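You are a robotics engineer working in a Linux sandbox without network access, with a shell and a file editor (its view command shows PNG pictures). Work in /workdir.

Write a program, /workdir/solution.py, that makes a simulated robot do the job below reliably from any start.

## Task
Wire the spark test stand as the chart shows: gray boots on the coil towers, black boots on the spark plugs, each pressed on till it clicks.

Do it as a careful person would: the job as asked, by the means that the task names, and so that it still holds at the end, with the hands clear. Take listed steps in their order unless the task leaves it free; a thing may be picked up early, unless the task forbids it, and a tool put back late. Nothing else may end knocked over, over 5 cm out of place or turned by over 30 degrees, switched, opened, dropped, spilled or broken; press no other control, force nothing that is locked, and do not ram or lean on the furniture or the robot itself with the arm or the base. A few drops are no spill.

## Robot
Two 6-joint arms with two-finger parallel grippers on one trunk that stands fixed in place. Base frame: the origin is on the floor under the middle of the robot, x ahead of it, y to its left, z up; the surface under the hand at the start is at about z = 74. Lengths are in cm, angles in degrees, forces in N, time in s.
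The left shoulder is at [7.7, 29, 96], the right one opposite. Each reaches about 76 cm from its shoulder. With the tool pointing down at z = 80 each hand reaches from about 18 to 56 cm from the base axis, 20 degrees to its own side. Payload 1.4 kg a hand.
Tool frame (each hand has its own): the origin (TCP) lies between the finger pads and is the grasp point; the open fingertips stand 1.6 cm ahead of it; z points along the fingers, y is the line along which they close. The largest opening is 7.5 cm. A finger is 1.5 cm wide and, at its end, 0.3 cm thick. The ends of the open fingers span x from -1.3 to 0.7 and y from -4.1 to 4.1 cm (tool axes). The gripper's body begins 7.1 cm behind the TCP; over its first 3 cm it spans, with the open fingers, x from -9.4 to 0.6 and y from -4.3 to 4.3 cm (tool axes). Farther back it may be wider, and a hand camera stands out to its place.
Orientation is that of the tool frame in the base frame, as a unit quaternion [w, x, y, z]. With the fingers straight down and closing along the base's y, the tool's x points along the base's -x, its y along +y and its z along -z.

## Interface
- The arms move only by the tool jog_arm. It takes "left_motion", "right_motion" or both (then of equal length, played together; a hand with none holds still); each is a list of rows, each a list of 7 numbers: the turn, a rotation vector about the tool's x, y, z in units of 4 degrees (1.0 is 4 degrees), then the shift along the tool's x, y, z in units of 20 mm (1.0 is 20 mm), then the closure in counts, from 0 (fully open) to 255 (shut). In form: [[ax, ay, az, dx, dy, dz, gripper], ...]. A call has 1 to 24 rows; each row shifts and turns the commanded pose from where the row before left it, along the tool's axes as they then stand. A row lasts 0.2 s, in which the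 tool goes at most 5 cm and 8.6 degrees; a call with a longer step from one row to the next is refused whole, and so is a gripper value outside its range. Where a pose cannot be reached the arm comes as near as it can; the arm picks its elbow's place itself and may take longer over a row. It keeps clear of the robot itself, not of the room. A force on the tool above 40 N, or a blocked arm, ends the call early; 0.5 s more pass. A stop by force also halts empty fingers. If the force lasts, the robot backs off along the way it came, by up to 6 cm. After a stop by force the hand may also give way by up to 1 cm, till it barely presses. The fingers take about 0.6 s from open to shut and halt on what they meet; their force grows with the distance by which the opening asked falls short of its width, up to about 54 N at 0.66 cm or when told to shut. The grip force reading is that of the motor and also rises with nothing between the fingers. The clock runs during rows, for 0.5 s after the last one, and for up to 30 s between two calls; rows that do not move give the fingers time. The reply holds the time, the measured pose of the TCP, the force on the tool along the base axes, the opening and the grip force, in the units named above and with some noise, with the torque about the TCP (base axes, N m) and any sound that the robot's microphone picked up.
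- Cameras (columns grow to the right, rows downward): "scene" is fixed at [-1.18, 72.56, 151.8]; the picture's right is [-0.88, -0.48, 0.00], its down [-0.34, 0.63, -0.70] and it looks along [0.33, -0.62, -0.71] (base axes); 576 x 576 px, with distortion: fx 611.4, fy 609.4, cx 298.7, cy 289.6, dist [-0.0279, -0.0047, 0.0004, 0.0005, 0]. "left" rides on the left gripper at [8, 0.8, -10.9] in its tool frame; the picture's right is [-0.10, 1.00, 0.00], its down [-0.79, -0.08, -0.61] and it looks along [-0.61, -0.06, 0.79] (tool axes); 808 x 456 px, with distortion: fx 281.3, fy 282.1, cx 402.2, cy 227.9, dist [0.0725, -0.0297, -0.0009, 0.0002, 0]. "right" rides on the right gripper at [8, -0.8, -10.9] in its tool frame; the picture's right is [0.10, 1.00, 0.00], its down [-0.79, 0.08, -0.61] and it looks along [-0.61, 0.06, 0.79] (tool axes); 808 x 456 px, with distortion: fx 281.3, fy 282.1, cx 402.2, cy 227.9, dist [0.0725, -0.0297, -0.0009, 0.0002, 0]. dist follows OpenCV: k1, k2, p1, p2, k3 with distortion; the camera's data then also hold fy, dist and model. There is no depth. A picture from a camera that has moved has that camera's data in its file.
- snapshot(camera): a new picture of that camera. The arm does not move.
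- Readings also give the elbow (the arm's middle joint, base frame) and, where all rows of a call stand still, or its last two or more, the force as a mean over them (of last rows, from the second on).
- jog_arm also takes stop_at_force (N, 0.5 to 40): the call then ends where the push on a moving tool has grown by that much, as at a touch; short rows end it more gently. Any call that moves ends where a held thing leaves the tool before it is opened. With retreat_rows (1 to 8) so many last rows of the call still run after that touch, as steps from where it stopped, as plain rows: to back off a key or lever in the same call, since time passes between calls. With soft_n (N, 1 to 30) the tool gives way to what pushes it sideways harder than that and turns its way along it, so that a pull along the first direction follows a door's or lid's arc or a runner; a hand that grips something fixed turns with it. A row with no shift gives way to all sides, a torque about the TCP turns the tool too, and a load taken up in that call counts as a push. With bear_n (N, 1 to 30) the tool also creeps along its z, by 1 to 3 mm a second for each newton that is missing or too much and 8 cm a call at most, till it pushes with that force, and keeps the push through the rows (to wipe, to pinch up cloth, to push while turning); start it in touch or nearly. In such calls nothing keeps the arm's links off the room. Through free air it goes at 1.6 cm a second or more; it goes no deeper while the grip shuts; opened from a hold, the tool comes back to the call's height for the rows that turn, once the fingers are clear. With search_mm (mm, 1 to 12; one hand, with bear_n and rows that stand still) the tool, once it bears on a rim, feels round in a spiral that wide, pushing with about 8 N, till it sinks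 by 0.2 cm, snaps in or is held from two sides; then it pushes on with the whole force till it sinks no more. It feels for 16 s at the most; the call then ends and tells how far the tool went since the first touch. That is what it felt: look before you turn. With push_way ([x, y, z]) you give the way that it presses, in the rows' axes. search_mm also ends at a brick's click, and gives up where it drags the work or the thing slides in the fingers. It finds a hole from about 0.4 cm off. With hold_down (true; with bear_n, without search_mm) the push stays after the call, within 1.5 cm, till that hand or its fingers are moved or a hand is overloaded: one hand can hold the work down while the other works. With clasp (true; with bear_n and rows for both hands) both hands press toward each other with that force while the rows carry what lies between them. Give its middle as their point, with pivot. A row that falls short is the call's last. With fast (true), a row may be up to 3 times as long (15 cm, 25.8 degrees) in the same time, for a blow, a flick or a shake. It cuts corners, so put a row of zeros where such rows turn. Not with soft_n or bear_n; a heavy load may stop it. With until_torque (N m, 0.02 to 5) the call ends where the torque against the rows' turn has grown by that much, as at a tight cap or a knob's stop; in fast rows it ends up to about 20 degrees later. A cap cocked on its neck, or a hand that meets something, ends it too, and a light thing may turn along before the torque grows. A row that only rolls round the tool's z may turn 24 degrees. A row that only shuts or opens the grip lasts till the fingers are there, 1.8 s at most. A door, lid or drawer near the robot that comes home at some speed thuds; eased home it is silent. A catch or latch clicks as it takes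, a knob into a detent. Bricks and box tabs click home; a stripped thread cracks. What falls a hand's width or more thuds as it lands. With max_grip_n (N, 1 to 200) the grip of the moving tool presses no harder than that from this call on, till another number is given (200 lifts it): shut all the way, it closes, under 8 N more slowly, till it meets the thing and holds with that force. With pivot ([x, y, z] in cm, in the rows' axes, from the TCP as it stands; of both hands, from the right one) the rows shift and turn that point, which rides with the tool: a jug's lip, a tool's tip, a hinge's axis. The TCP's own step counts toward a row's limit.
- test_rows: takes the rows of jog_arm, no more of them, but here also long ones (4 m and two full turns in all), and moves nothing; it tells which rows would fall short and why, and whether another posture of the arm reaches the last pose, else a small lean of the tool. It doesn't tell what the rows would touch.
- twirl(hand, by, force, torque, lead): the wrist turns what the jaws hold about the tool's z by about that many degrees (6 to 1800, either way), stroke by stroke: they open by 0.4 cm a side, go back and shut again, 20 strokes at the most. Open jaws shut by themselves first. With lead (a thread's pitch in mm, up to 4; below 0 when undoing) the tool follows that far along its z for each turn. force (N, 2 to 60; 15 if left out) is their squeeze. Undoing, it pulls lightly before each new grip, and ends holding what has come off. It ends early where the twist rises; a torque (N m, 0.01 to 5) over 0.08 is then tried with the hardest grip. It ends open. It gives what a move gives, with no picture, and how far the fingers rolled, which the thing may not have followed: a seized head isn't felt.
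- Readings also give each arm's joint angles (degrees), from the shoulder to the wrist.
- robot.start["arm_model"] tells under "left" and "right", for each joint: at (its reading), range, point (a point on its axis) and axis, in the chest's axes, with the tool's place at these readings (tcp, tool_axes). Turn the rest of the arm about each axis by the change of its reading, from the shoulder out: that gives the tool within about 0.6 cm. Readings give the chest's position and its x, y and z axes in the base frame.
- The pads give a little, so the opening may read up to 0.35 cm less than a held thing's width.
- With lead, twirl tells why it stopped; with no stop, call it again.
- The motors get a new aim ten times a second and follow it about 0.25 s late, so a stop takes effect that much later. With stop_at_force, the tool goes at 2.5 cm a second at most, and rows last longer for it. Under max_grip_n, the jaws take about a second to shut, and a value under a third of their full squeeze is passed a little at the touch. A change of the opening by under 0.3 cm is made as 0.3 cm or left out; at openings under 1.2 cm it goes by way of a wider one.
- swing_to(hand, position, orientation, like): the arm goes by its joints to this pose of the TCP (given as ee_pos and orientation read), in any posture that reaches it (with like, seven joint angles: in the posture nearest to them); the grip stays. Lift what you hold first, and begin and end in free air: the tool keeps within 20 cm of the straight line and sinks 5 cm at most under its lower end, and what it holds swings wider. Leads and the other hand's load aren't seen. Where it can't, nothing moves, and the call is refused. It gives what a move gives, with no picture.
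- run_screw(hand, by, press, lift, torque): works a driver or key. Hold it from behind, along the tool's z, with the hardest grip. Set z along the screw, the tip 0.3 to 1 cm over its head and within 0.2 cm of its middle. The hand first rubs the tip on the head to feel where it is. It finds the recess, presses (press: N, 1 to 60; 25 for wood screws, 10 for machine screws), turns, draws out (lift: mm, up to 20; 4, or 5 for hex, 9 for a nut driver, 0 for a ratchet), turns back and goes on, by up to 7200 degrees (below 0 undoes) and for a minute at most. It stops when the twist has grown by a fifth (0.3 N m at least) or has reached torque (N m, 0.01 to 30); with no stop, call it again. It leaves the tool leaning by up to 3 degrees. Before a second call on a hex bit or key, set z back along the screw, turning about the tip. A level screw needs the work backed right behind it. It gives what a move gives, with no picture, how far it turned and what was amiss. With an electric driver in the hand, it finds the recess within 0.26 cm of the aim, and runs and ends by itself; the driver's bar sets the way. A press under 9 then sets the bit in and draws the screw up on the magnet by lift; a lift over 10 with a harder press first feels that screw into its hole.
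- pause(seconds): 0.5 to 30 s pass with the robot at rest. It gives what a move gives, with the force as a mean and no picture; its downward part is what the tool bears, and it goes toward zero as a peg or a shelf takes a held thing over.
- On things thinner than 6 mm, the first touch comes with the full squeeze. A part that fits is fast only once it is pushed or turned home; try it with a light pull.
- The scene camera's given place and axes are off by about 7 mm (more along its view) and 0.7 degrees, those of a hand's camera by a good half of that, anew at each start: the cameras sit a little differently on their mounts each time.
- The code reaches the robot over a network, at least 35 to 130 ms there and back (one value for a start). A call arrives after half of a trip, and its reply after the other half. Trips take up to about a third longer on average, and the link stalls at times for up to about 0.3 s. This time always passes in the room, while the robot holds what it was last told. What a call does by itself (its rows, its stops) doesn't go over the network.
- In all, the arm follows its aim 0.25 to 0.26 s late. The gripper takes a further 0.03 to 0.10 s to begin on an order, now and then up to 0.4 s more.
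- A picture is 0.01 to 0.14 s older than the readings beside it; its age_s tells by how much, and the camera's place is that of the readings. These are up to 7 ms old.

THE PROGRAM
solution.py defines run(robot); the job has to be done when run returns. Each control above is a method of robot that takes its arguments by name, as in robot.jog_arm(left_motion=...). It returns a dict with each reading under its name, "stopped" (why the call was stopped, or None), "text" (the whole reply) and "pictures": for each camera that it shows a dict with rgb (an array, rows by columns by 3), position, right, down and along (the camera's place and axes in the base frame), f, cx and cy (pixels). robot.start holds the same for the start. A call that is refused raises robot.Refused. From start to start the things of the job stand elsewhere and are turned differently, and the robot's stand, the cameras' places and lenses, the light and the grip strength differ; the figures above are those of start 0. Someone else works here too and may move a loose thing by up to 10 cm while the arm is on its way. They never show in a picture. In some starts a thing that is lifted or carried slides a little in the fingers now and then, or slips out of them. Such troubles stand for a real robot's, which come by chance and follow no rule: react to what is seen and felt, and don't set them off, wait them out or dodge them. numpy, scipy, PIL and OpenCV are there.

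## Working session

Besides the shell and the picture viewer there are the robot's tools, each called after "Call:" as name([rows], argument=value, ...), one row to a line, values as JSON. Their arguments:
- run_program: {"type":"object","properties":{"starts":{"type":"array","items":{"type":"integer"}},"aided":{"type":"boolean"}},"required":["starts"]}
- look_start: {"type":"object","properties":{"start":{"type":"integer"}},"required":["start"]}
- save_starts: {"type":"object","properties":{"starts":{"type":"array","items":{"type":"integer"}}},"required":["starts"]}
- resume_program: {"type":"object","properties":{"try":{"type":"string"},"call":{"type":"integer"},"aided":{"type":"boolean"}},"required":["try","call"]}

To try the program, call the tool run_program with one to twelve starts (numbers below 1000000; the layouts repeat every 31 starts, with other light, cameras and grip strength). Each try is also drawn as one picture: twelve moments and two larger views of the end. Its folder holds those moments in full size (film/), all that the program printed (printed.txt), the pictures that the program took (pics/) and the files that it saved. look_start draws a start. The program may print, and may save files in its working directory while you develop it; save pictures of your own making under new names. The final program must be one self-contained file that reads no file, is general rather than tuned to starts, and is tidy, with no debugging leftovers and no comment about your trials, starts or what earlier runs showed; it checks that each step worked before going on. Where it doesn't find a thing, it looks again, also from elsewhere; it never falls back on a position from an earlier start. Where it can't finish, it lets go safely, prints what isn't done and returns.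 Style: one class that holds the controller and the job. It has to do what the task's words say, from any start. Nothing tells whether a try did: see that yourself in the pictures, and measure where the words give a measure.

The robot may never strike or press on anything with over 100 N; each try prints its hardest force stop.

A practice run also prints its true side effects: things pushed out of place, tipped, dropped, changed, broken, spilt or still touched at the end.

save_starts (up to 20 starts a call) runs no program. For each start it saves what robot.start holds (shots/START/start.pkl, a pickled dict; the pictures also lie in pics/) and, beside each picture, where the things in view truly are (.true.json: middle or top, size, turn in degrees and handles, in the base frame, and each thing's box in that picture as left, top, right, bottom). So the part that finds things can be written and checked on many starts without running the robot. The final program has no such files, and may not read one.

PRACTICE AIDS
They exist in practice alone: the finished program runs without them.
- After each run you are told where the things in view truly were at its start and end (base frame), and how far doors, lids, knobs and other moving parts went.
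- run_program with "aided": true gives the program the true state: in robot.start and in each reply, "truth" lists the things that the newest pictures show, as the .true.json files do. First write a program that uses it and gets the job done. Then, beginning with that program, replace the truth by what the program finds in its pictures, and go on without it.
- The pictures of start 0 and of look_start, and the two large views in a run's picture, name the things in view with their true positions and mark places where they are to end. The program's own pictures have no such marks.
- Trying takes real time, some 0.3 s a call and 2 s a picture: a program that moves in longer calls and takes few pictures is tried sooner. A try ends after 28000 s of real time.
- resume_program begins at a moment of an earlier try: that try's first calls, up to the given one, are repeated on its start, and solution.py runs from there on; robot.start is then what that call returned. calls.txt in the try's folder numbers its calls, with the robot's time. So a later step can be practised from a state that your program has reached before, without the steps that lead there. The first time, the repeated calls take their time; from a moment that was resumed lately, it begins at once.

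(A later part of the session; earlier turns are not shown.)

Call:
run_program(starts=[620,621,622,623,624,625,626,627,628,629], aided=false)

```text
start 620: the program ran to its end; ended at 1410 s after 1043 calls; force stops 0; side effects: none; picture: runs/042_start620/film.png
truly, at the start (base frame, cm): red ignition lead middle [35.6, 47.1, 74.8]; gray boot middle [29.0, 37.8, 75.0], turned 159.0 degrees; black boot middle [41.0, 36.8, 75.0], turned -153.0 degrees; red ignition lead middle [23.7, -25.0, 74.5]; gray boot middle [28.2, -15.9, 75.0], turned -18.0 degrees; black boot middle [31.8, -18.2, 74.9], turned 16.0 degrees; red ignition lead middle [33.8, 34.5, 74.5]; gray boot middle [29.6, 25.3, 75.0], turned 8.0 degrees; black boot middle [33.9, 23.9, 74.9], turned 2.0 degrees; red ignition lead middle [34.1, -30.3, 74.8]; gray boot middle [34.5, -20.2, 75.1], turned -85.0 degrees; black boot middle [30.1, -20.6, 76.1], turned -91.0 degrees; red ignition lead middle [42.6, 41.7, 74.5]; gray boot middle [45.4, 32.1, 75.1], turned 102.0 degrees; black boot middle [49.4, 33.7, 74.9], turned -158.0 degrees; red ignition lead middle [44.9, -23.4, 74.5]
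truly, at the end (base frame, cm): red ignition lead middle [29.7, 21.2, 81.8]; gray boot middle [35.8, 19.0, 77.8], turned -84.0 degrees; black boot middle [41.7, 19.0, 84.4], turned 92.0 degrees; red ignition lead middle [30.2, 7.1, 82.8]; gray boot middle [35.8, 7.0, 77.8], turned -128.0 degrees; black boot middle [41.6, 10.9, 84.4], turned 91.0 degrees; red ignition lead middle [29.8, 6.8, 82.4]; gray boot middle [35.8, 11.0, 77.8], turned 66.0 degrees; black boot middle [41.6, 3.1, 84.4], turned 90.0 degrees; red ignition lead middle [29.3, -4.7, 82.2]; gray boot middle [35.8, -1.0, 77.8], turned -139.0 degrees; black boot middle [41.7, -5.1, 84.4], turned 86.0 degrees; red ignition lead middle [29.6, 17.9, 81.7]; gray boot middle [35.8, 23.0, 77.8], turned 136.0 degrees; black boot middle [41.7, 15.0, 84.4], turned 169.0 degrees; red ignition lead middle [29.8, 1.4, 82.2]
All leads are wired.

start 621: the program ran to its end; ended at 1719 s after 1232 calls; force stops 1, the hardest at 40 N; side effects: none; picture: runs/042_start621/film.png
truly, at the start (base frame, cm): red ignition lead middle [38.1, 23.1, 74.5]; gray boot middle [34.6, 13.7, 75.0], turned 18.0 degrees; black boot middle [38.9, 12.6, 74.9], turned 98.0 degrees; red ignition lead middle [38.6, -36.0, 74.5]; gray boot middle [32.9, -28.1, 75.0], turned 51.0 degrees; black boot middle [36.5, -25.5, 74.9], turned 58.0 degrees; red ignition lead middle [47.1, 30.9, 74.5]; gray boot middle [42.9, 21.7, 75.0], turned 14.0 degrees; black boot middle [47.2, 20.3, 74.9], turned 95.0 degrees; red ignition lead middle [46.8, -44.2, 74.5]; gray boot middle [41.9, -35.4, 75.0], turned -168.0 degrees; black boot middle [46.0, -33.7, 74.9], turned 35.0 degrees; red ignition lead middle [63.7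, 14.8, 75.0]; gray boot middle [58.9, 6.7, 75.1], turned 1.0 degrees; black boot middle [62.6, 4.2, 74.9], turned 17.0 degrees; red ignition lead middle [59.1, -28.8, 74.5]
truly, at the end (base frame, cm): red ignition lead middle [34.9, -9.4, 81.7]; gray boot middle [40.8, -4.0, 77.8], turned 50.0 degrees; black boot middle [46.7, -12.0, 84.4], turned 93.0 degrees; red ignition lead middle [34.6, -4.6, 82.4]; gray boot middle [40.8, -8.0, 77.8], turned -93.0 degrees; black boot middle [46.7, -4.0, 84.4], turned 88.0 degrees; red ignition lead middle [34.3, 5.3, 82.1]; gray boot middle [40.8, 0.0, 77.8], turned 30.0 degrees; black boot middle [46.7, 8.0, 84.3], turned 97.0 degrees; red ignition lead middle [34.4, -15.2, 82.9]; gray boot middle [40.8, -12.0, 77.8], turned -95.0 degrees; black boot middle [46.7, -16.0, 84.4], turned 93.0 degrees; red ignition lead middle [34.7, 3.6, 82.4]; gray boot middle [40.8, 4.0, 77.8], turned -87.0 degrees; black boot middle [46.7, 4.0, 84.4], turned 96.0 degrees; red ignition lead middle [35.5, -14.9, 82.5]
move B B: the boot has come off B
move A 3: the boot has turned in the fingers
All leads are wired.

start 622: the program ran to its end; ended at 1508 s after 1068 calls; force stops 0; side effects: none; picture: runs/042_start622/film.png
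truly, at the start (base frame, cm): red ignition lead middle [36.8, 38.7, 74.5]; gray boot middle [34.7, 28.8, 75.0], turned 7.0 degrees; black boot middle [39.1, 28.4, 74.9], turned 10.0 degrees; red ignition lead middle [36.6, -25.0, 74.5]; gray boot middle [32.1, -16.0, 75.0], turned 29.0 degrees; black boot middle [36.2, -14.4, 74.9], turned 51.0 degrees; red ignition lead middle [33.3, 26.5, 75.0]; gray boot middle [29.9, 16.9, 75.1], turned 149.0 degrees; black boot middle [34.3, 16.2, 74.9], turned 166.0 degrees; red ignition lead middle [48.8, -32.8, 75.1]; gray boot middle [41.8, -25.6, 75.2], turned -63.0 degrees; black boot middle [44.3, -23.3, 75.0], turned -54.0 degrees; red ignition lead middle [56.2, 39.4, 74.5]; gray boot middle [49.7, 31.6, 75.0], turned -2.0 degrees; black boot middle [53.4, 29.2, 74.9], turned 79.0 degrees; red ignition lead middle [56.2, -21.1, 74.7]
truly, at the end (base frame, cm): red ignition lead middle [34.3, 15.4, 82.1]; gray boot middle [40.8, 10.0, 77.8], turned -69.0 degrees; black boot middle [46.7, 18.0, 84.3], turned 97.0 degrees; red ignition lead middle [35.3, 2.8, 82.7]; gray boot middle [40.8, 2.0, 77.8], turned -125.0 degrees; black boot middle [46.7, 6.0, 84.4], turned 88.0 degrees; red ignition lead middle [34.8, 1.9, 82.9]; gray boot middle [40.8, 6.0, 77.8], turned -82.0 degrees; black boot middle [46.7, -2.0, 84.4], turned 91.0 degrees; red ignition lead middle [34.4, -5.5, 82.4]; gray boot middle [40.8, -2.0, 77.8], turned -109.0 degrees; black boot middle [46.7, -6.0, 84.4], turned 90.0 degrees; red ignition lead middle [34.7, 16.1, 81.9]; gray boot middle [40.8, 14.0, 77.8], turned -11.0 degrees; black boot middle [46.7, 14.0, 84.4], turned 94.0 degrees; red ignition lead middle [34.4, -8.1, 82.3]
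All leads are wired.

start 623: the program ran to its end; ended at 2435 s after 1538 calls; force stops 0; side effects: none; picture: runs/042_start623/film.png
truly, at the start (base frame, cm): red ignition lead middle [22.9, 21.6, 74.5]; gray boot middle [18.2, 12.7, 75.0], turned 11.0 degrees; black boot middle [22.3, 11.0, 74.9], turned 163.0 degrees; red ignition lead middle [32.1, -48.2, 74.5]; gray boot middle [24.2, -42.1, 75.0], turned 44.0 degrees; black boot middle [27.5, -38.5, 74.9], turned 55.0 degrees; red ignition lead middle [26.6, 12.2, 74.5]; gray boot middle [24.8, 2.1, 75.1], turned 51.0 degrees; black boot middle [29.3, 2.2, 74.9], turned 136.0 degrees; red ignition lead middle [41.6, -43.1, 74.9]; gray boot middle [36.2, -35.1, 75.0], turned -140.0 degrees; black boot middle [37.8, -33.6, 74.9], turned -144.0 degrees; red ignition lead middle [54.5, 17.3, 74.5]; gray boot middle [49.7, 8.4, 75.0], turned 46.0 degrees; black boot middle [53.9, 6.7, 74.9], turned -10.0 degrees; red ignition lead middle [51.3, -39.2, 74.5]
truly, at the end (base frame, cm): red ignition lead middle [24.7, 1.2, 81.8]; gray boot middle [30.8, -1.0, 77.8], turned -47.0 degrees; black boot middle [36.7, -1.0, 84.4], turned 93.0 degrees; red ignition lead middle [24.3, -20.4, 82.5]; gray boot middle [30.8, -17.0, 77.8], turned 131.0 degrees; black boot middle [36.7, -21.0, 84.4], turned -69.0 degrees; red ignition lead middle [24.9, -13.4, 82.4]; gray boot middle [30.8, -9.0, 77.8], turned -102.0 degrees; black boot middle [36.7, -17.0, 84.4], turned -142.0 degrees; red ignition lead middle [24.8, -18.3, 81.9]; gray boot middle [30.8, -25.0, 77.8], turned -115.0 degrees; black boot middle [36.7, -13.1, 84.4], turned 91.0 degrees; red ignition lead middle [24.6, -2.0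, 81.7]; gray boot middle [30.8, 2.9, 77.8], turned -92.0 degrees; black boot middle [36.7, -5.0, 84.3], turned 98.0 degrees; red ignition lead middle [24.6, -10.6, 82.9]
move F 5: the fingers didn't shut on the boot alone
move F 5: the fingers didn't shut on the boot alone
move F 5: the fingers didn't shut on the boot alone
move G G: the boot isn't where it was seen
move A 3: the cable isn't where it was seen
All leads are wired.

start 624: the program ran to its end; ended at 1559 s after 1112 calls; force stops 1, the hardest at 40 N; side effects: none; picture: runs/042_start624/film.png
truly, at the start (base frame, cm): red ignition lead middle [28.5, 28.6, 74.5]; gray boot middle [24.4, 19.3, 75.0], turned 14.0 degrees; black boot middle [28.6, 18.0, 74.9], turned 95.0 degrees; red ignition lead middle [28.5, -44.6, 74.5]; gray boot middle [21.8, -37.0, 75.0], turned 45.0 degrees; black boot middle [25.5, -34.4, 74.9], turned -151.0 degrees; red ignition lead middle [36.3, 25.9, 74.5]; gray boot middle [33.3, 16.2, 75.0], turned 21.0 degrees; black boot middle [37.6, 15.4, 74.9], turned 101.0 degrees; red ignition lead middle [22.7, -34.1, 75.3]; gray boot middle [21.7, -24.0, 75.1], turned 13.0 degrees; black boot middle [26.3, -24.4, 74.9], turned -5.0 degrees; red ignition lead middle [44.3, 23.0, 74.5]; gray boot middle [42.3, 13.1, 75.0], turned 27.0 degrees; black boot middle [46.7, 12.7, 74.9], turned 107.0 degrees; red ignition lead middle [50.0, -35.7, 74.5]
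truly, at the end (base frame, cm): red ignition lead middle [24.3, 0.4, 82.2]; gray boot middle [30.8, -5.0, 77.8], turned -32.0 degrees; black boot middle [36.7, 3.0, 84.4], turned 94.0 degrees; red ignition lead middle [24.3, -20.7, 82.3]; gray boot middle [30.8, -17.0, 77.8], turned 146.0 degrees; black boot middle [36.7, -21.0, 84.3], turned 50.0 degrees; red ignition lead middle [24.7, -13.8, 82.2]; gray boot middle [30.8, -9.0, 77.8], turned -104.0 degrees; black boot middle [36.7, -17.0, 84.4], turned 90.0 degrees; red ignition lead middle [25.4, -13.4, 82.4]; gray boot middle [30.8, -13.0, 77.8], turned -91.0 degrees; black boot middle [36.7, -9.0, 84.4], turned -53.0 degrees; red ignition lead middle [24.6, -1.8, 81.8]; gray boot middle [30.8, 3.0, 77.8], turned 126.0 degrees; black boot middle [36.7, -5.0, 84.4], turned 93.0 degrees; red ignition lead middle [24.8, -18.4, 82.1]
move A 3: the fingers missed the cable
All leads are wired.

start 625: the program ran to its end; ended at 1448 s after 1004 calls; force stops 0; side effects: none; picture: runs/042_start625/film.png
truly, at the start (base frame, cm): red ignition lead middle [32.3, 19.7, 74.7]; gray boot middle [25.6, 11.8, 75.0], turned -20.0 degrees; black boot middle [29.5, 9.8, 74.9], turned -11.0 degrees; red ignition lead middle [33.2, -31.2, 74.5]; gray boot middle [28.3, -22.3, 75.0], turned 34.0 degrees; black boot middle [32.4, -20.6, 74.9], turned 41.0 degrees; red ignition lead middle [34.4, 27.9, 74.5]; gray boot middle [28.1, 20.0, 75.0], turned 0.0 degrees; black boot middle [31.9, 17.6, 74.9], turned 80.0 degrees; red ignition lead middle [41.4, -36.5, 74.5]; gray boot middle [38.1, -27.0, 75.0], turned 24.0 degrees; black boot middle [42.4, -26.0, 74.9], turned 32.0 degrees; red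 ignition lead middle [59.0, 24.6, 76.1]; gray boot middle [52.9, 16.8, 75.0], turned -13.0 degrees; black boot middle [57.0, 14.5, 74.9], turned -2.0 degrees; red ignition lead middle [48.4, -35.3, 74.5]
truly, at the end (base frame, cm): red ignition lead middle [30.1, -2.4, 82.7]; gray boot middle [35.8, 1.0, 77.8], turned 76.0 degrees; black boot middle [41.7, -7.0, 84.4], turned 95.0 degrees; red ignition lead middle [29.7, -0.6, 83.0]; gray boot middle [35.8, -3.0, 77.8], turned -157.0 degrees; black boot middle [41.7, 1.0, 84.4], turned 90.0 degrees; red ignition lead middle [29.3, 10.1, 82.5]; gray boot middle [35.8, 5.0, 77.8], turned -29.0 degrees; black boot middle [41.7, 13.0, 84.4], turned 93.0 degrees; red ignition lead middle [29.4, -11.0, 82.2]; gray boot middle [35.8, -7.0, 77.8], turned 107.0 degrees; black boot middle [41.7, -11.0, 84.4], turned 86.0 degrees; red ignition lead middle [29.7, 10.7, 82.5]; gray boot middle [35.7, 9.0, 77.8], turned -91.0 degrees; black boot middle [41.7, 9.0, 84.3], turned -97.0 degrees; red ignition lead middle [29.3, -14.8, 82.2]
All leads are wired.

start 626: the program ran to its end; ended at 1476 s after 1009 calls; force stops 0; side effects: none; picture: runs/042_start626/film.png
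truly, at the start (base frame, cm): red ignition lead middle [26.2, 24.0, 74.5]; gray boot middle [27.8, 14.1, 75.0], turned -160.0 degrees; black boot middle [32.1, 15.3, 74.9], turned -160.0 degrees; red ignition lead middle [38.5, -30.2, 74.5]; gray boot middle [31.9, -22.5, 75.0], turned 46.0 degrees; black boot middle [35.5, -20.0, 74.9], turned 64.0 degrees; red ignition lead middle [43.8, 32.1, 74.5]; gray boot middle [40.6, 22.6, 75.0], turned 20.0 degrees; black boot middle [44.9, 21.6, 74.9], turned 100.0 degrees; red ignition lead middle [46.7, -41.2, 74.5]; gray boot middle [44.3, -31.6, 75.0], turned 4.0 degrees; black boot middle [47.5, -30.6, 74.9], turned 107.0 degrees; red ignition lead middle [53.5, 27.7, 74.5]; gray boot middle [51.4, 17.8, 75.0], turned 26.0 degrees; black boot middle [55.8, 17.3, 74.9], turned 107.0 degrees; red ignition lead middle [60.2, -33.6, 74.5]
truly, at the end (base frame, cm): red ignition lead middle [34.7, -8.6, 82.6]; gray boot middle [40.8, -4.0, 77.8], turned -66.0 degrees; black boot middle [46.7, -12.0, 84.4], turned 91.0 degrees; red ignition lead middle [35.4, -7.8, 82.7]; gray boot middle [40.8, -8.0, 77.8], turned -124.0 degrees; black boot middle [46.7, -4.0, 84.4], turned 89.0 degrees; red ignition lead middle [34.3, 5.2, 82.4]; gray boot middle [40.8, 0.0, 77.8], turned 16.0 degrees; black boot middle [46.7, 8.0, 84.4], turned 91.0 degrees; red ignition lead middle [34.4, -15.8, 82.3]; gray boot middle [40.8, -12.0, 77.8], turned 89.0 degrees; black boot middle [46.7, -16.0, 84.4], turned 83.0 degrees; red ignition lead middle [34.7, 5.9, 82.1]; gray boot middle [40.8, 4.0, 77.8], turned -62.0 degrees; black boot middle [46.7, 4.0, 84.4], turned 90.0 degrees; red ignition lead middle [34.4, -19.6, 82.3]
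All leads are wired.

start 627: the program ran to its end; ended at 1441 s after 1035 calls; force stops 0; side effects: none; picture: runs/042_start627/film.png
truly, at the start (base frame, cm): red ignition lead middle [39.3, 27.5, 75.1]; gray boot middle [33.9, 18.9, 75.1], turned 128.0 degrees; black boot middle [38.0, 17.1, 74.9], turned 146.0 degrees; red ignition lead middle [37.3, -23.2, 74.5]; gray boot middle [31.1, -15.7, 75.0], turned 52.0 degrees; black boot middle [34.4, -12.8, 74.9], turned 90.0 degrees; red ignition lead middle [39.8, 38.7, 74.5]; gray boot middle [40.7, 28.6, 75.1], turned 60.0 degrees; black boot middle [45.1, 29.5, 74.9], turned 106.0 degrees; red ignition lead middle [42.8, -36.6, 74.5]; gray boot middle [42.3, -26.6, 75.0], turned 165.0 degrees; black boot middle [46.7, -26.8, 74.9], turned 15.0 degrees; red ignition lead middle [48.0, 33.5, 74.5]; gray boot middle [50.9, 23.8, 75.0], turned 57.0 degrees; black boot middle [55.0, 25.5, 74.9], turned 75.0 degrees; red ignition lead middle [60.0, -28.5, 74.5]
truly, at the end (base frame, cm): red ignition lead middle [35.6, -1.5, 82.8]; gray boot middle [40.8, 1.0, 77.8], turned -52.0 degrees; black boot middle [46.7, -7.0, 84.4], turned 90.0 degrees; red ignition lead middle [34.4, -0.6, 82.2]; gray boot middle [40.8, -3.0, 77.8], turned -105.0 degrees; black boot middle [46.7, 1.0, 84.4], turned 87.0 degrees; red ignition lead middle [34.3, 10.4, 82.2]; gray boot middle [40.8, 5.0, 77.8], turned -75.0 degrees; black boot middle [46.7, 13.0, 84.4], turned 96.0 degrees; red ignition lead middle [34.4, -11.0, 82.1]; gray boot middle [40.8, -7.0, 77.8], turned 100.0 degrees; black boot middle [46.7, -11.0, 84.4], turned 91.0 degrees; red ignition lead middle [34.7, 11.1, 81.9];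 gray boot middle [40.8, 9.0, 77.8], turned -66.0 degrees; black boot middle [46.7, 9.0, 84.4], turned 93.0 degrees; red ignition lead middle [34.9, -8.2, 81.7]
All leads are wired.

start 628: the program ran to its end; ended at 1342 s after 953 calls; force stops 0; side effects: none; picture: runs/042_start628/film.png
truly, at the start (base frame, cm): red ignition lead middle [25.9, 23.5, 74.5]; gray boot middle [24.8, 13.5, 75.0], turned 32.0 degrees; black boot middle [29.2, 13.4, 74.9], turned 112.0 degrees; red ignition lead middle [34.5, -33.3, 74.5]; gray boot middle [27.8, -25.5, 75.0], turned 94.0 degrees; black boot middle [31.4, -23.3, 74.9], turned -151.0 degrees; red ignition lead middle [40.5, 31.5, 74.5]; gray boot middle [37.5, 21.9, 75.0], turned 21.0 degrees; black boot middle [41.8, 21.0, 74.9], turned 101.0 degrees; red ignition lead middle [40.8, -40.9, 74.8]; gray boot middle [39.3, -31.2, 75.2], turned -156.0 degrees; black boot middle [42.0, -30.5, 74.9], turned -175.0 degrees; red ignition lead middle [54.8, 19.7, 74.5]; black boot middle [58.6, 9.8, 74.9], turned 116.0 degrees; red ignition lead middle [55.6, -29.9, 74.5]; gray boot middle [52.8, -20.2, 75.0], turned 19.0 degrees
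truly, at the end (base frame, cm): red ignition lead middle [29.7, -8.5, 82.6]; gray boot middle [35.8, -4.0, 77.8], turned -11.0 degrees; black boot middle [41.7, -12.0, 84.4], turned 92.0 degrees; red ignition lead middle [29.4, -15.8, 82.3]; gray boot middle [35.7, -12.0, 77.8], turned -88.0 degrees; black boot middle [41.7, -16.0, 84.4], turned 90.0 degrees; red ignition lead middle [29.3, 5.4, 82.1]; gray boot middle [35.8, 0.0, 77.8], turned -83.0 degrees; black boot middle [41.7, 8.0, 84.3], turned 97.0 degrees; red ignition lead middle [30.4, -7.8, 82.8]; gray boot middle [35.8, -8.0, 77.8], turned 94.0 degrees; black boot middle [41.7, -4.0, 84.4], turned 90.0 degrees; red ignition lead middle [29.7, 6.1, 81.8]; gray boot middle [35.8, 4.0, 77.8], turned -74.0 degrees; black boot middle [41.7, 4.0, 84.4], turned 97.0 degrees; red ignition lead middle [29.7, -13.6, 82.3]
All leads are wired.

start 629: the program ran to its end; ended at 1575 s after 1091 calls; force stops 0; side effects: none; picture: runs/042_start629/film.png
truly, at the start (base frame, cm): red ignition lead middle [33.1, 27.9, 74.5]; gray boot middle [35.1, 18.0, 75.0], turned 50.0 degrees; black boot middle [39.3, 19.4, 74.9], turned 130.0 degrees; red ignition lead middle [37.6, -30.6, 76.3]; gray boot middle [35.3, -21.2, 75.1], turned 11.0 degrees; black boot middle [37.1, -20.3, 75.4], turned 2.0 degrees; red ignition lead middle [50.5, 38.9, 74.5]; gray boot middle [47.1, 29.4, 75.0], turned 19.0 degrees; black boot middle [51.4, 28.4, 74.9], turned 100.0 degrees; red ignition lead middle [40.9, -23.0, 74.5]; gray boot middle [38.9, -13.0, 75.0], turned 32.0 degrees; black boot middle [43.3, -12.7, 74.9], turned 32.0 degrees; red ignition lead middle [61.7, 33.3, 74.5]; gray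 boot middle [60.8, 23.2, 75.0], turned 32.0 degrees; black boot middle [65.3, 23.3, 74.9], turned 117.0 degrees; red ignition lead middle [55.6, -28.8, 74.5]
truly, at the end (base frame, cm): red ignition lead middle [39.3, 15.4, 82.1]; gray boot middle [45.8, 10.0, 77.8], turned 70.0 degrees; black boot middle [51.7, 18.0, 84.3], turned 96.0 degrees; red ignition lead middle [39.4, -9.6, 82.2]; gray boot middle [45.8, -6.0, 77.8], turned -112.0 degrees; black boot middle [51.7, -10.0, 84.4], turned 89.0 degrees; red ignition lead middle [39.9, 2.0, 82.7]; gray boot middle [45.8, 6.0, 77.8], turned -63.0 degrees; black boot middle [51.7, -1.9, 84.4], turned 89.0 degrees; red ignition lead middle [40.3, 2.5, 82.9]; gray boot middle [45.8, 2.0, 77.8], turned -143.0 degrees; black boot middle [51.7, 6.0, 84.4], turned 90.0 degrees; red ignition lead middle [39.6, 13.3, 81.8]; gray boot middle [45.8, 18.0, 77.8], turned -81.0 degrees; black boot middle [51.7, 10.0, 84.4], turned 95.0 degrees; red ignition lead middle [39.4, -5.8, 82.3]
All leads are wired.
```

```bash
cd /workdir; md5sum solution.py; ls runs/042_start620 runs/042_start620/film; ls runs/042_start620/pics | tail -12; tail -4 runs/042_start620/calls.txt | cut -c1-200; for s in 620 621 622 623 624 625 626 627 628 629; do echo $s snaps $(grep -c -i "snap\b" runs/042_start$s/calls.txt) thuds $(grep -c -i "thud" runs/042_start$s/calls.txt); done
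```

```text
702d3280bbd6bf612892a0066632b902  solution.py
runs/042_start620:
calls.txt
film
film.png
pics
printed.txt
solution.py

runs/042_start620/film:
00_0s.png
01_57s.png
02_91s.png
03_151s.png
04_215s.png
05_337s.png
06_468s.png
07_681s.png
08_802s.png
09_992s.png
10_1160s.png
11_1410s.png
946_right.json
946_right.png
968_right.json
968_right.png
970_right.json
970_right.png
972_right.json
972_right.png
981_right.json
981_right.png
985_right.json
985_right.png
1040 1403.0 s snapshot
1041 1405.1 s jog_arm
1042 1405.2 s snapshot
1043 1409.8 s jog_arm
620 snaps 0 thuds 0
621 snaps 0 thuds 0
622 snaps 0 thuds 0
623 snaps 0 thuds 0
624 snaps 0 thuds 0
625 snaps 0 thuds 0
626 snaps 0 thuds 0
627 snaps 0 thuds 0
628 snaps 0 thuds 0
629 snaps 0 thuds 0
```

View /workdir/runs/042_start623/film.png

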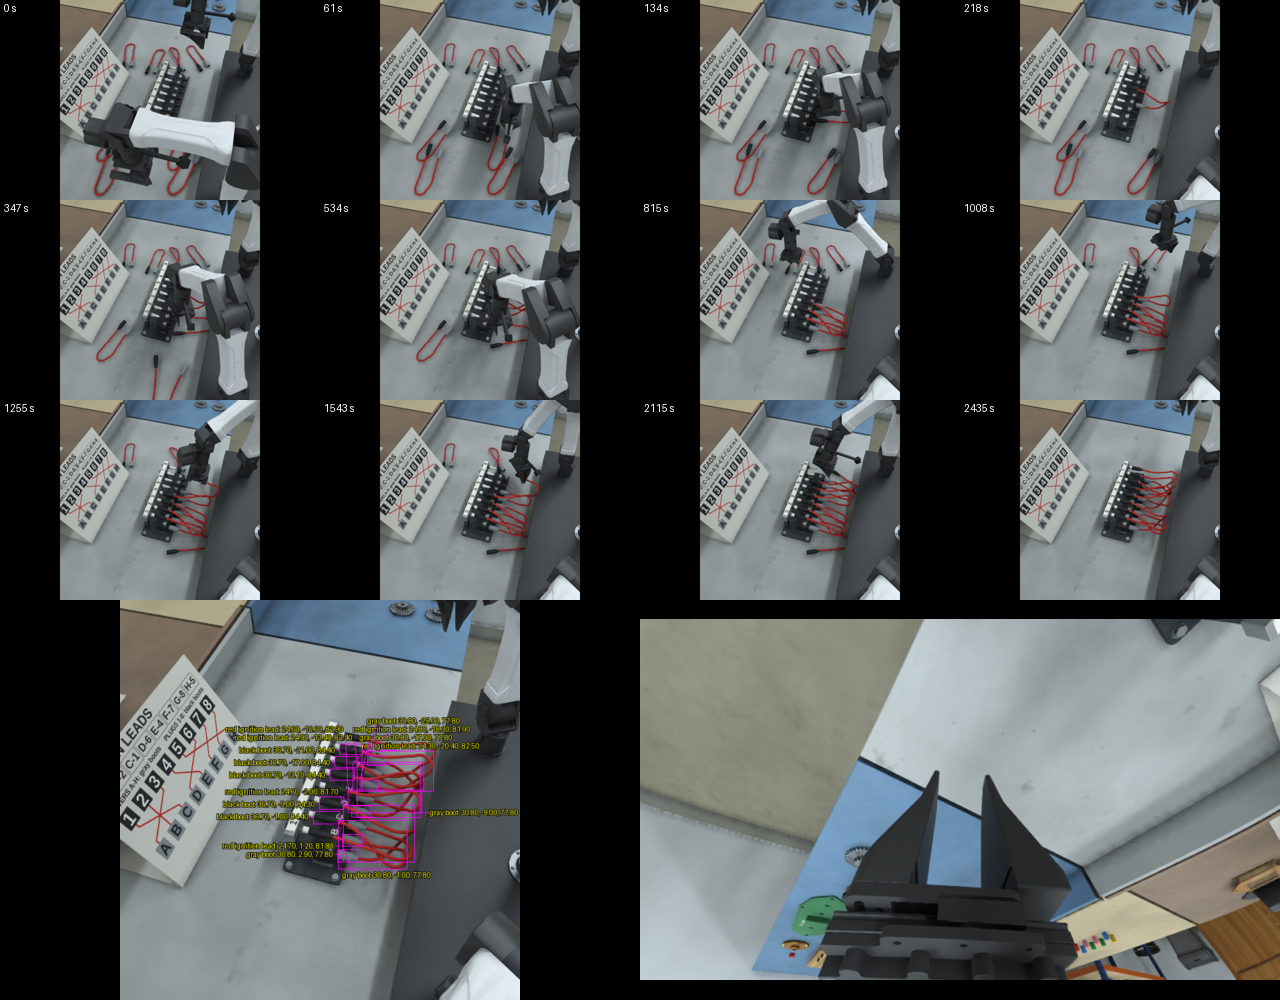

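```bash
cd /workdir; python - <<'E'
import cv2,glob,os,numpy as np
for k,S in enumerate(((620,621,622,623,624),(625,626,627,628,629))):
    rows=[]
    for s in S:
        P=sorted(glob.glob(f'runs/042_start{s}/pics/*t.png'),key=lambda f:int(os.path.basename(f).split('_')[0]))[-5:]
        ims=[cv2.resize(cv2.imread(P[i])[0:330,130:680],None,fx=1.25,fy=1.25,interpolation=cv2.INTER_CUBIC) for i in (0,2,4)]
        e=cv2.imread(sorted(glob.glob(f'runs/042_start{s}/film/*.png'))[-1]); e=cv2.resize(e,(int(e.shape[1]*ims[0].shape[0]/e.shape[0]),ims[0].shape[0]))
        e=cv2.copyMakeBorder(e,0,0,0,max(0,420-e.shape[1]),0)[:,:420]
        r=cv2.hconcat(ims+[e]); cv2.putText(r,str(s),(5,28),0,1,(0,255,255),2); rows.append(r)
    cv2.imwrite(f'dev/end{k}.png',cv2.vconcat(rows))
E
```

```text
(no output)
```

View /workdir/dev/end0.png

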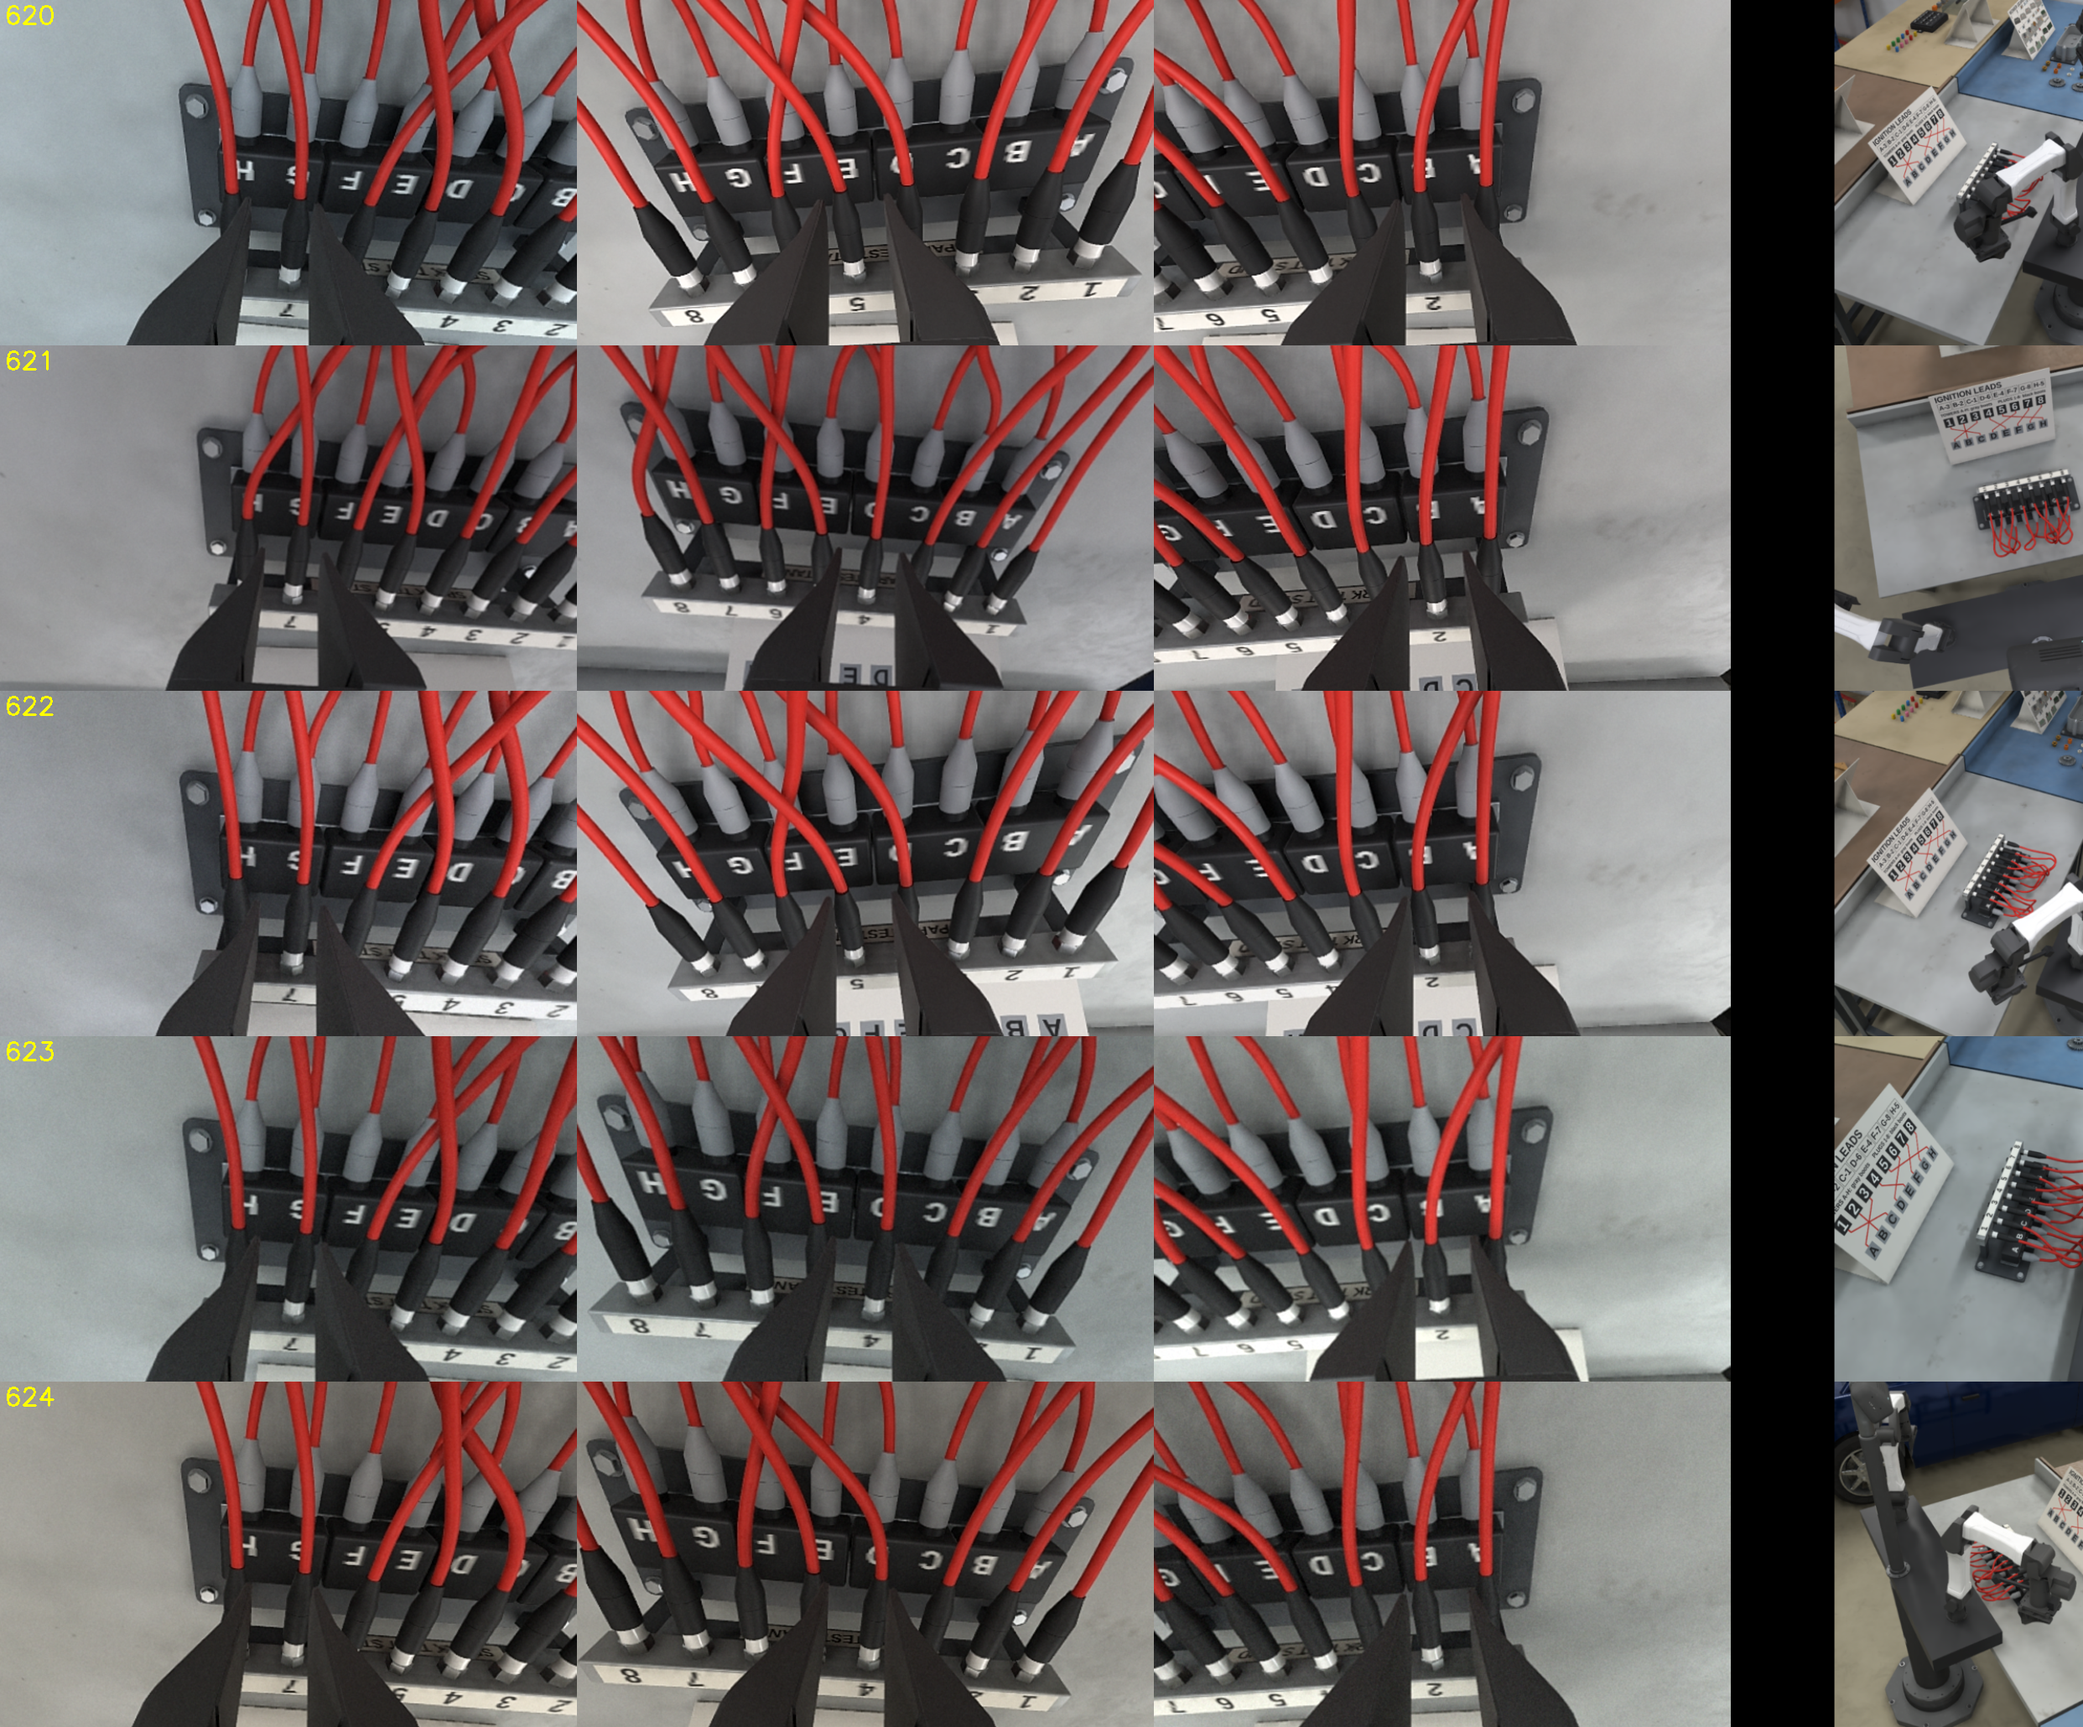

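View /workdir/dev/end1.png

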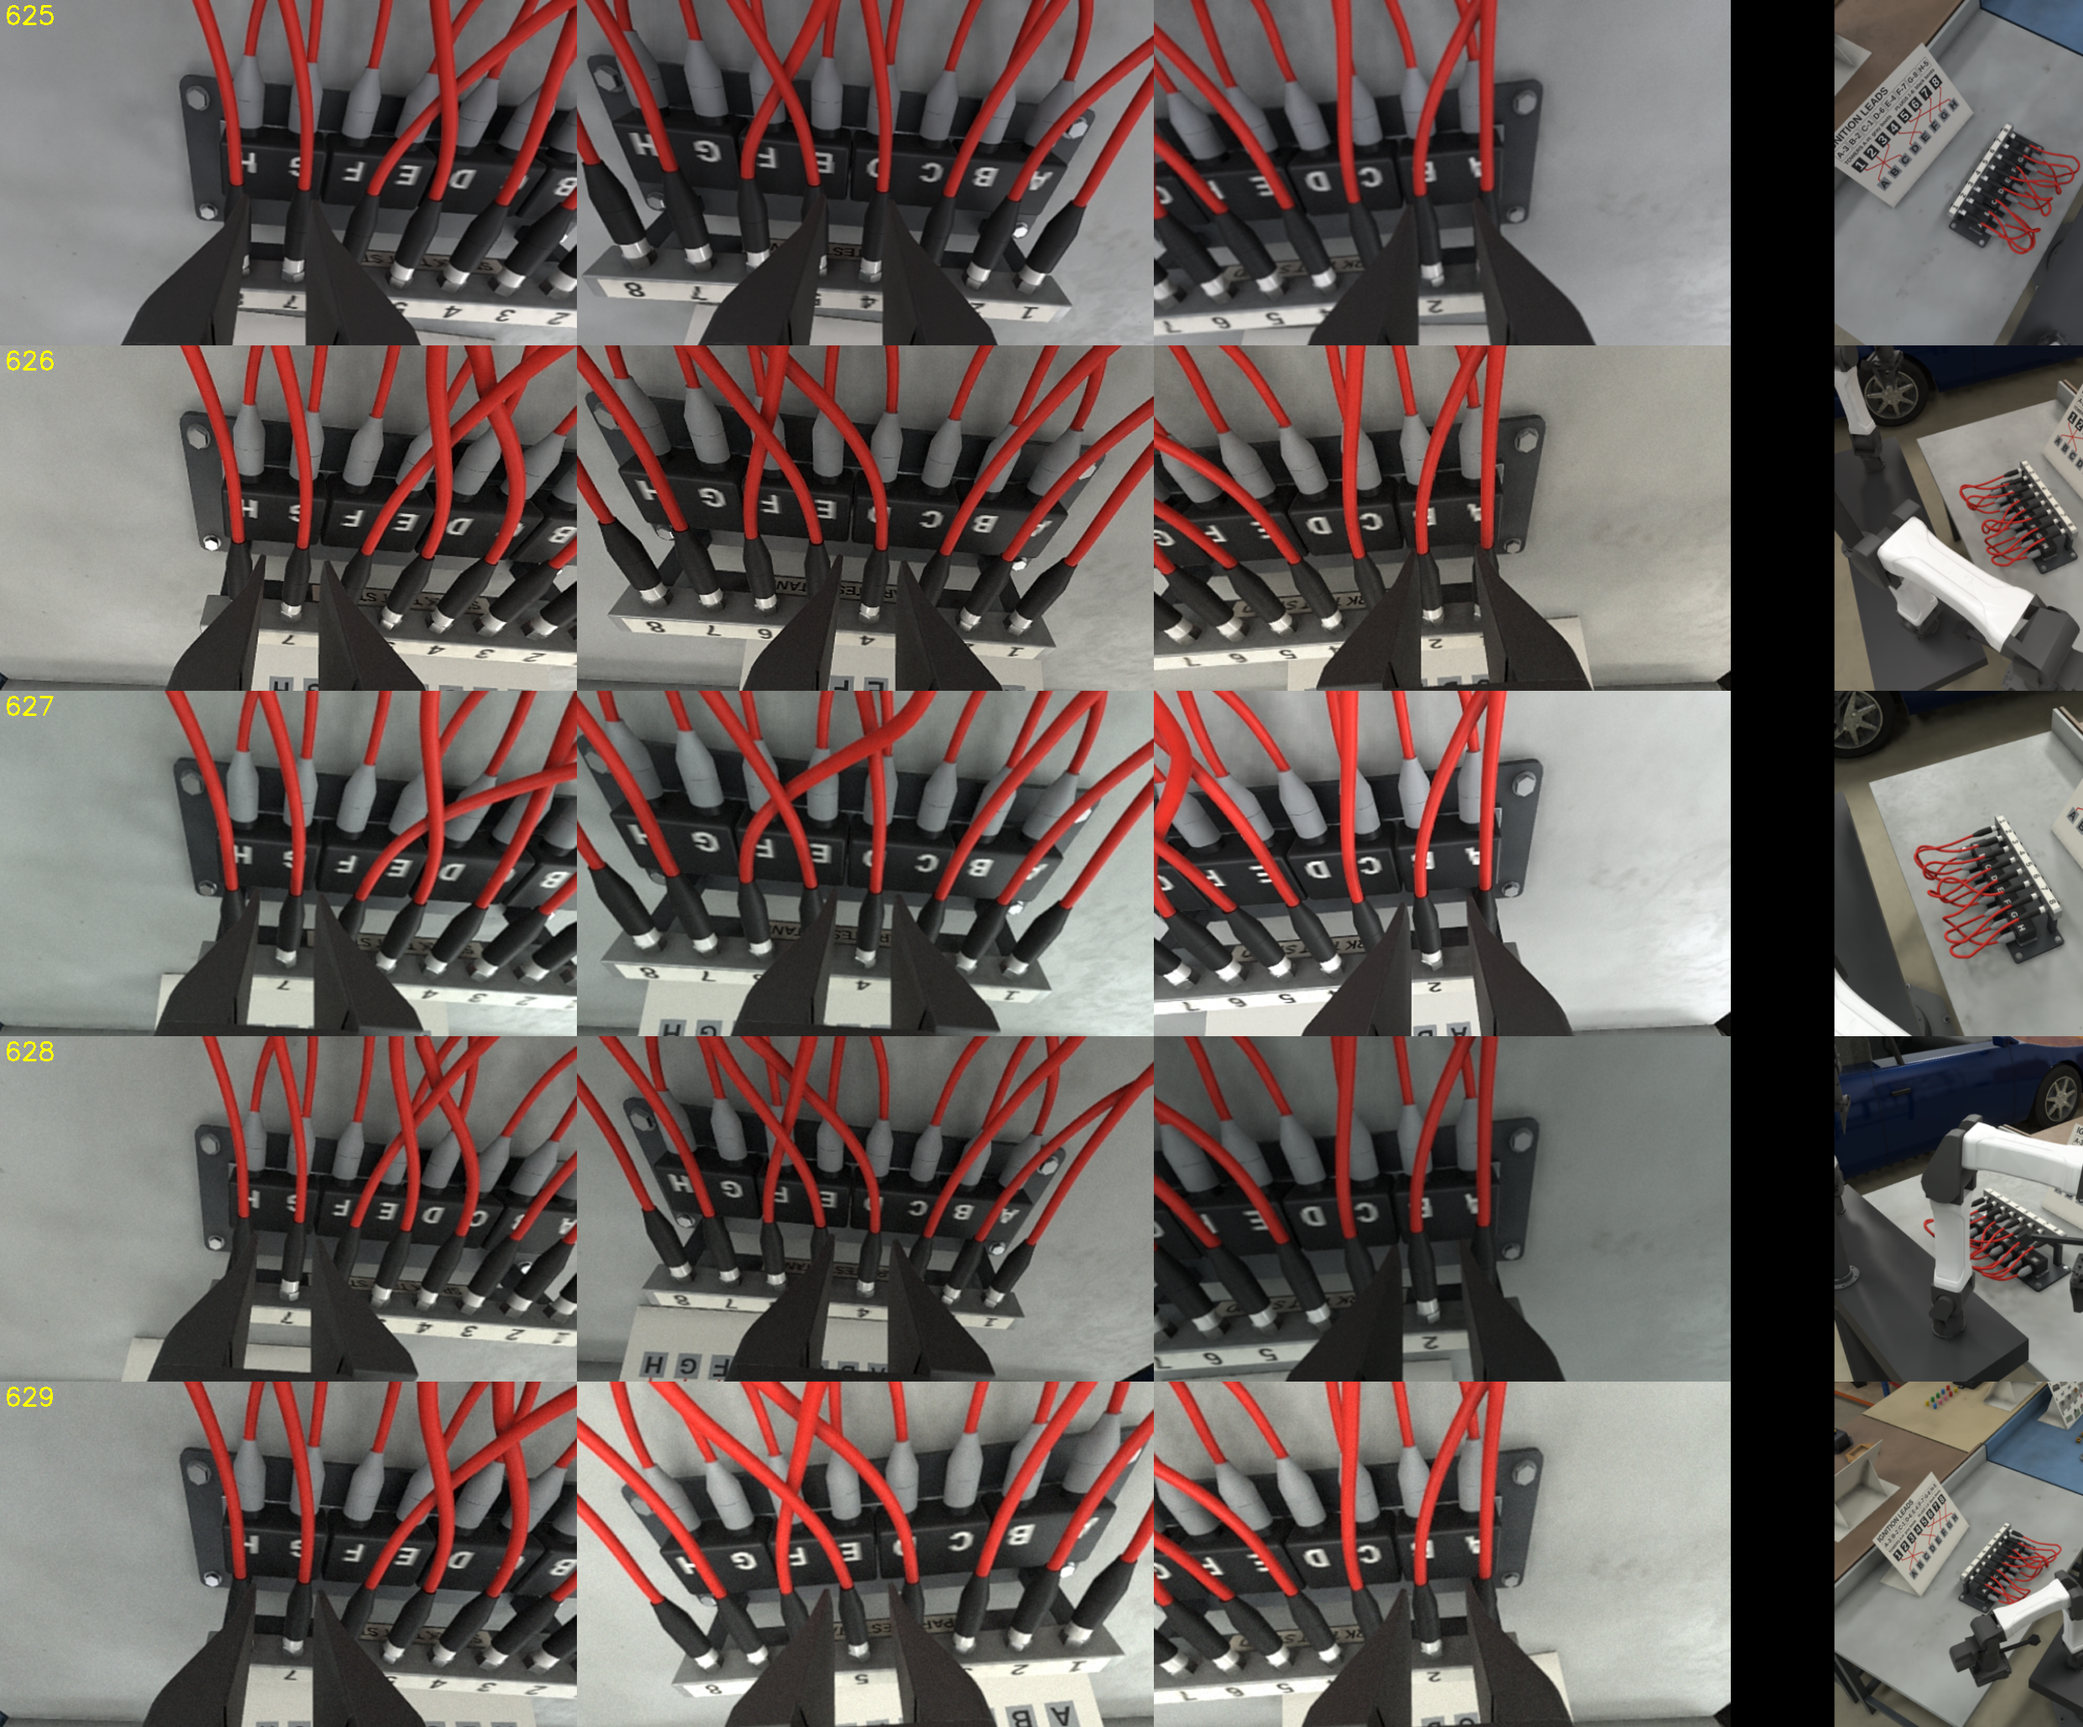

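Call:
run_program(starts=[632], aided=false)

```text
start 632: the program ran to its end; ended at 1758 s after 1111 calls; force stops 0; side effects: none; picture: runs/043_start632/film.png
truly, at the start (base frame, cm): red ignition lead middle [32.8, 26.2, 74.5]; gray boot middle [30.6, 17.9, 75.0], turned -4.0 degrees; black boot middle [32.9, 15.2, 74.9], turned 156.0 degrees; red ignition lead middle [27.6, -29.2, 74.5]; gray boot middle [25.4, -19.4, 75.0], turned 17.0 degrees; black boot middle [29.8, -18.9, 74.9], turned 25.0 degrees; red ignition lead middle [38.4, 38.7, 74.5]; gray boot middle [35.6, 29.0, 75.0], turned 15.0 degrees; black boot middle [40.0, 28.2, 74.9], turned 133.0 degrees; red ignition lead middle [37.2, -35.2, 74.5]; gray boot middle [36.7, -25.1, 75.0], turned 8.0 degrees; black boot middle [41.1, -25.3, 74.9], turned 16.0 degrees; red ignition lead middle [64.4, 25.4, 74.8]; gray boot middle [57.0, 18.8, 75.0], turned 142.0 degrees; black boot middle [58.6, 16.9, 74.9], turned 129.0 degrees; red ignition lead middle [51.8, -28.7, 74.5]
truly, at the end (base frame, cm): red ignition lead middle [30.1, 0.8, 82.1]; gray boot middle [35.8, 6.0, 77.8], turned 36.0 degrees; black boot middle [41.7, -2.0, 84.4], turned 94.0 degrees; red ignition lead middle [29.7, 14.0, 82.9]; gray boot middle [35.8, 18.0, 77.8], turned 13.0 degrees; black boot middle [41.7, 10.0, 84.4], turned 91.0 degrees; red ignition lead middle [29.4, 14.8, 82.7]; gray boot middle [35.8, 10.0, 77.8], turned 19.0 degrees; black boot middle [41.7, 18.0, 84.4], turned 92.0 degrees; red ignition lead middle [29.4, -6.1, 81.6]; gray boot middle [35.8, -2.0, 77.8], turned 80.0 degrees; black boot middle [41.7, -6.0, 84.4], turned 86.0 degrees; red ignition lead middle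 [64.4, 25.4, 74.8]; red ignition lead middle [29.8, 2.2, 81.9]; gray boot middle [35.8, 2.0, 77.8], turned 65.0 degrees; black boot middle [41.7, 5.9, 84.4], turned 90.0 degrees
move E E: the boot isn't where it was seen
move H H: no free lead was found
move H H: no free lead was found
move H H: no free lead was found
move H H: no free lead was found
move H H: no free lead was found
move H H: no free lead was found
move H 5: the gray boot isn't on its tower
move H 5: the gray boot isn't on its tower
move H 5: the gray boot isn't on its tower
move H 5: the gray boot isn't on its tower
move H 5: the gray boot isn't on its tower
move H 5: the gray boot isn't on its tower
move H H: no free lead was found
move H H: no free lead was found
move H 5: the gray boot isn't on its tower
move H 5: the gray boot isn't on its tower
Not done: the gray boot of lead H on H, the black boot of lead H on 5.
```

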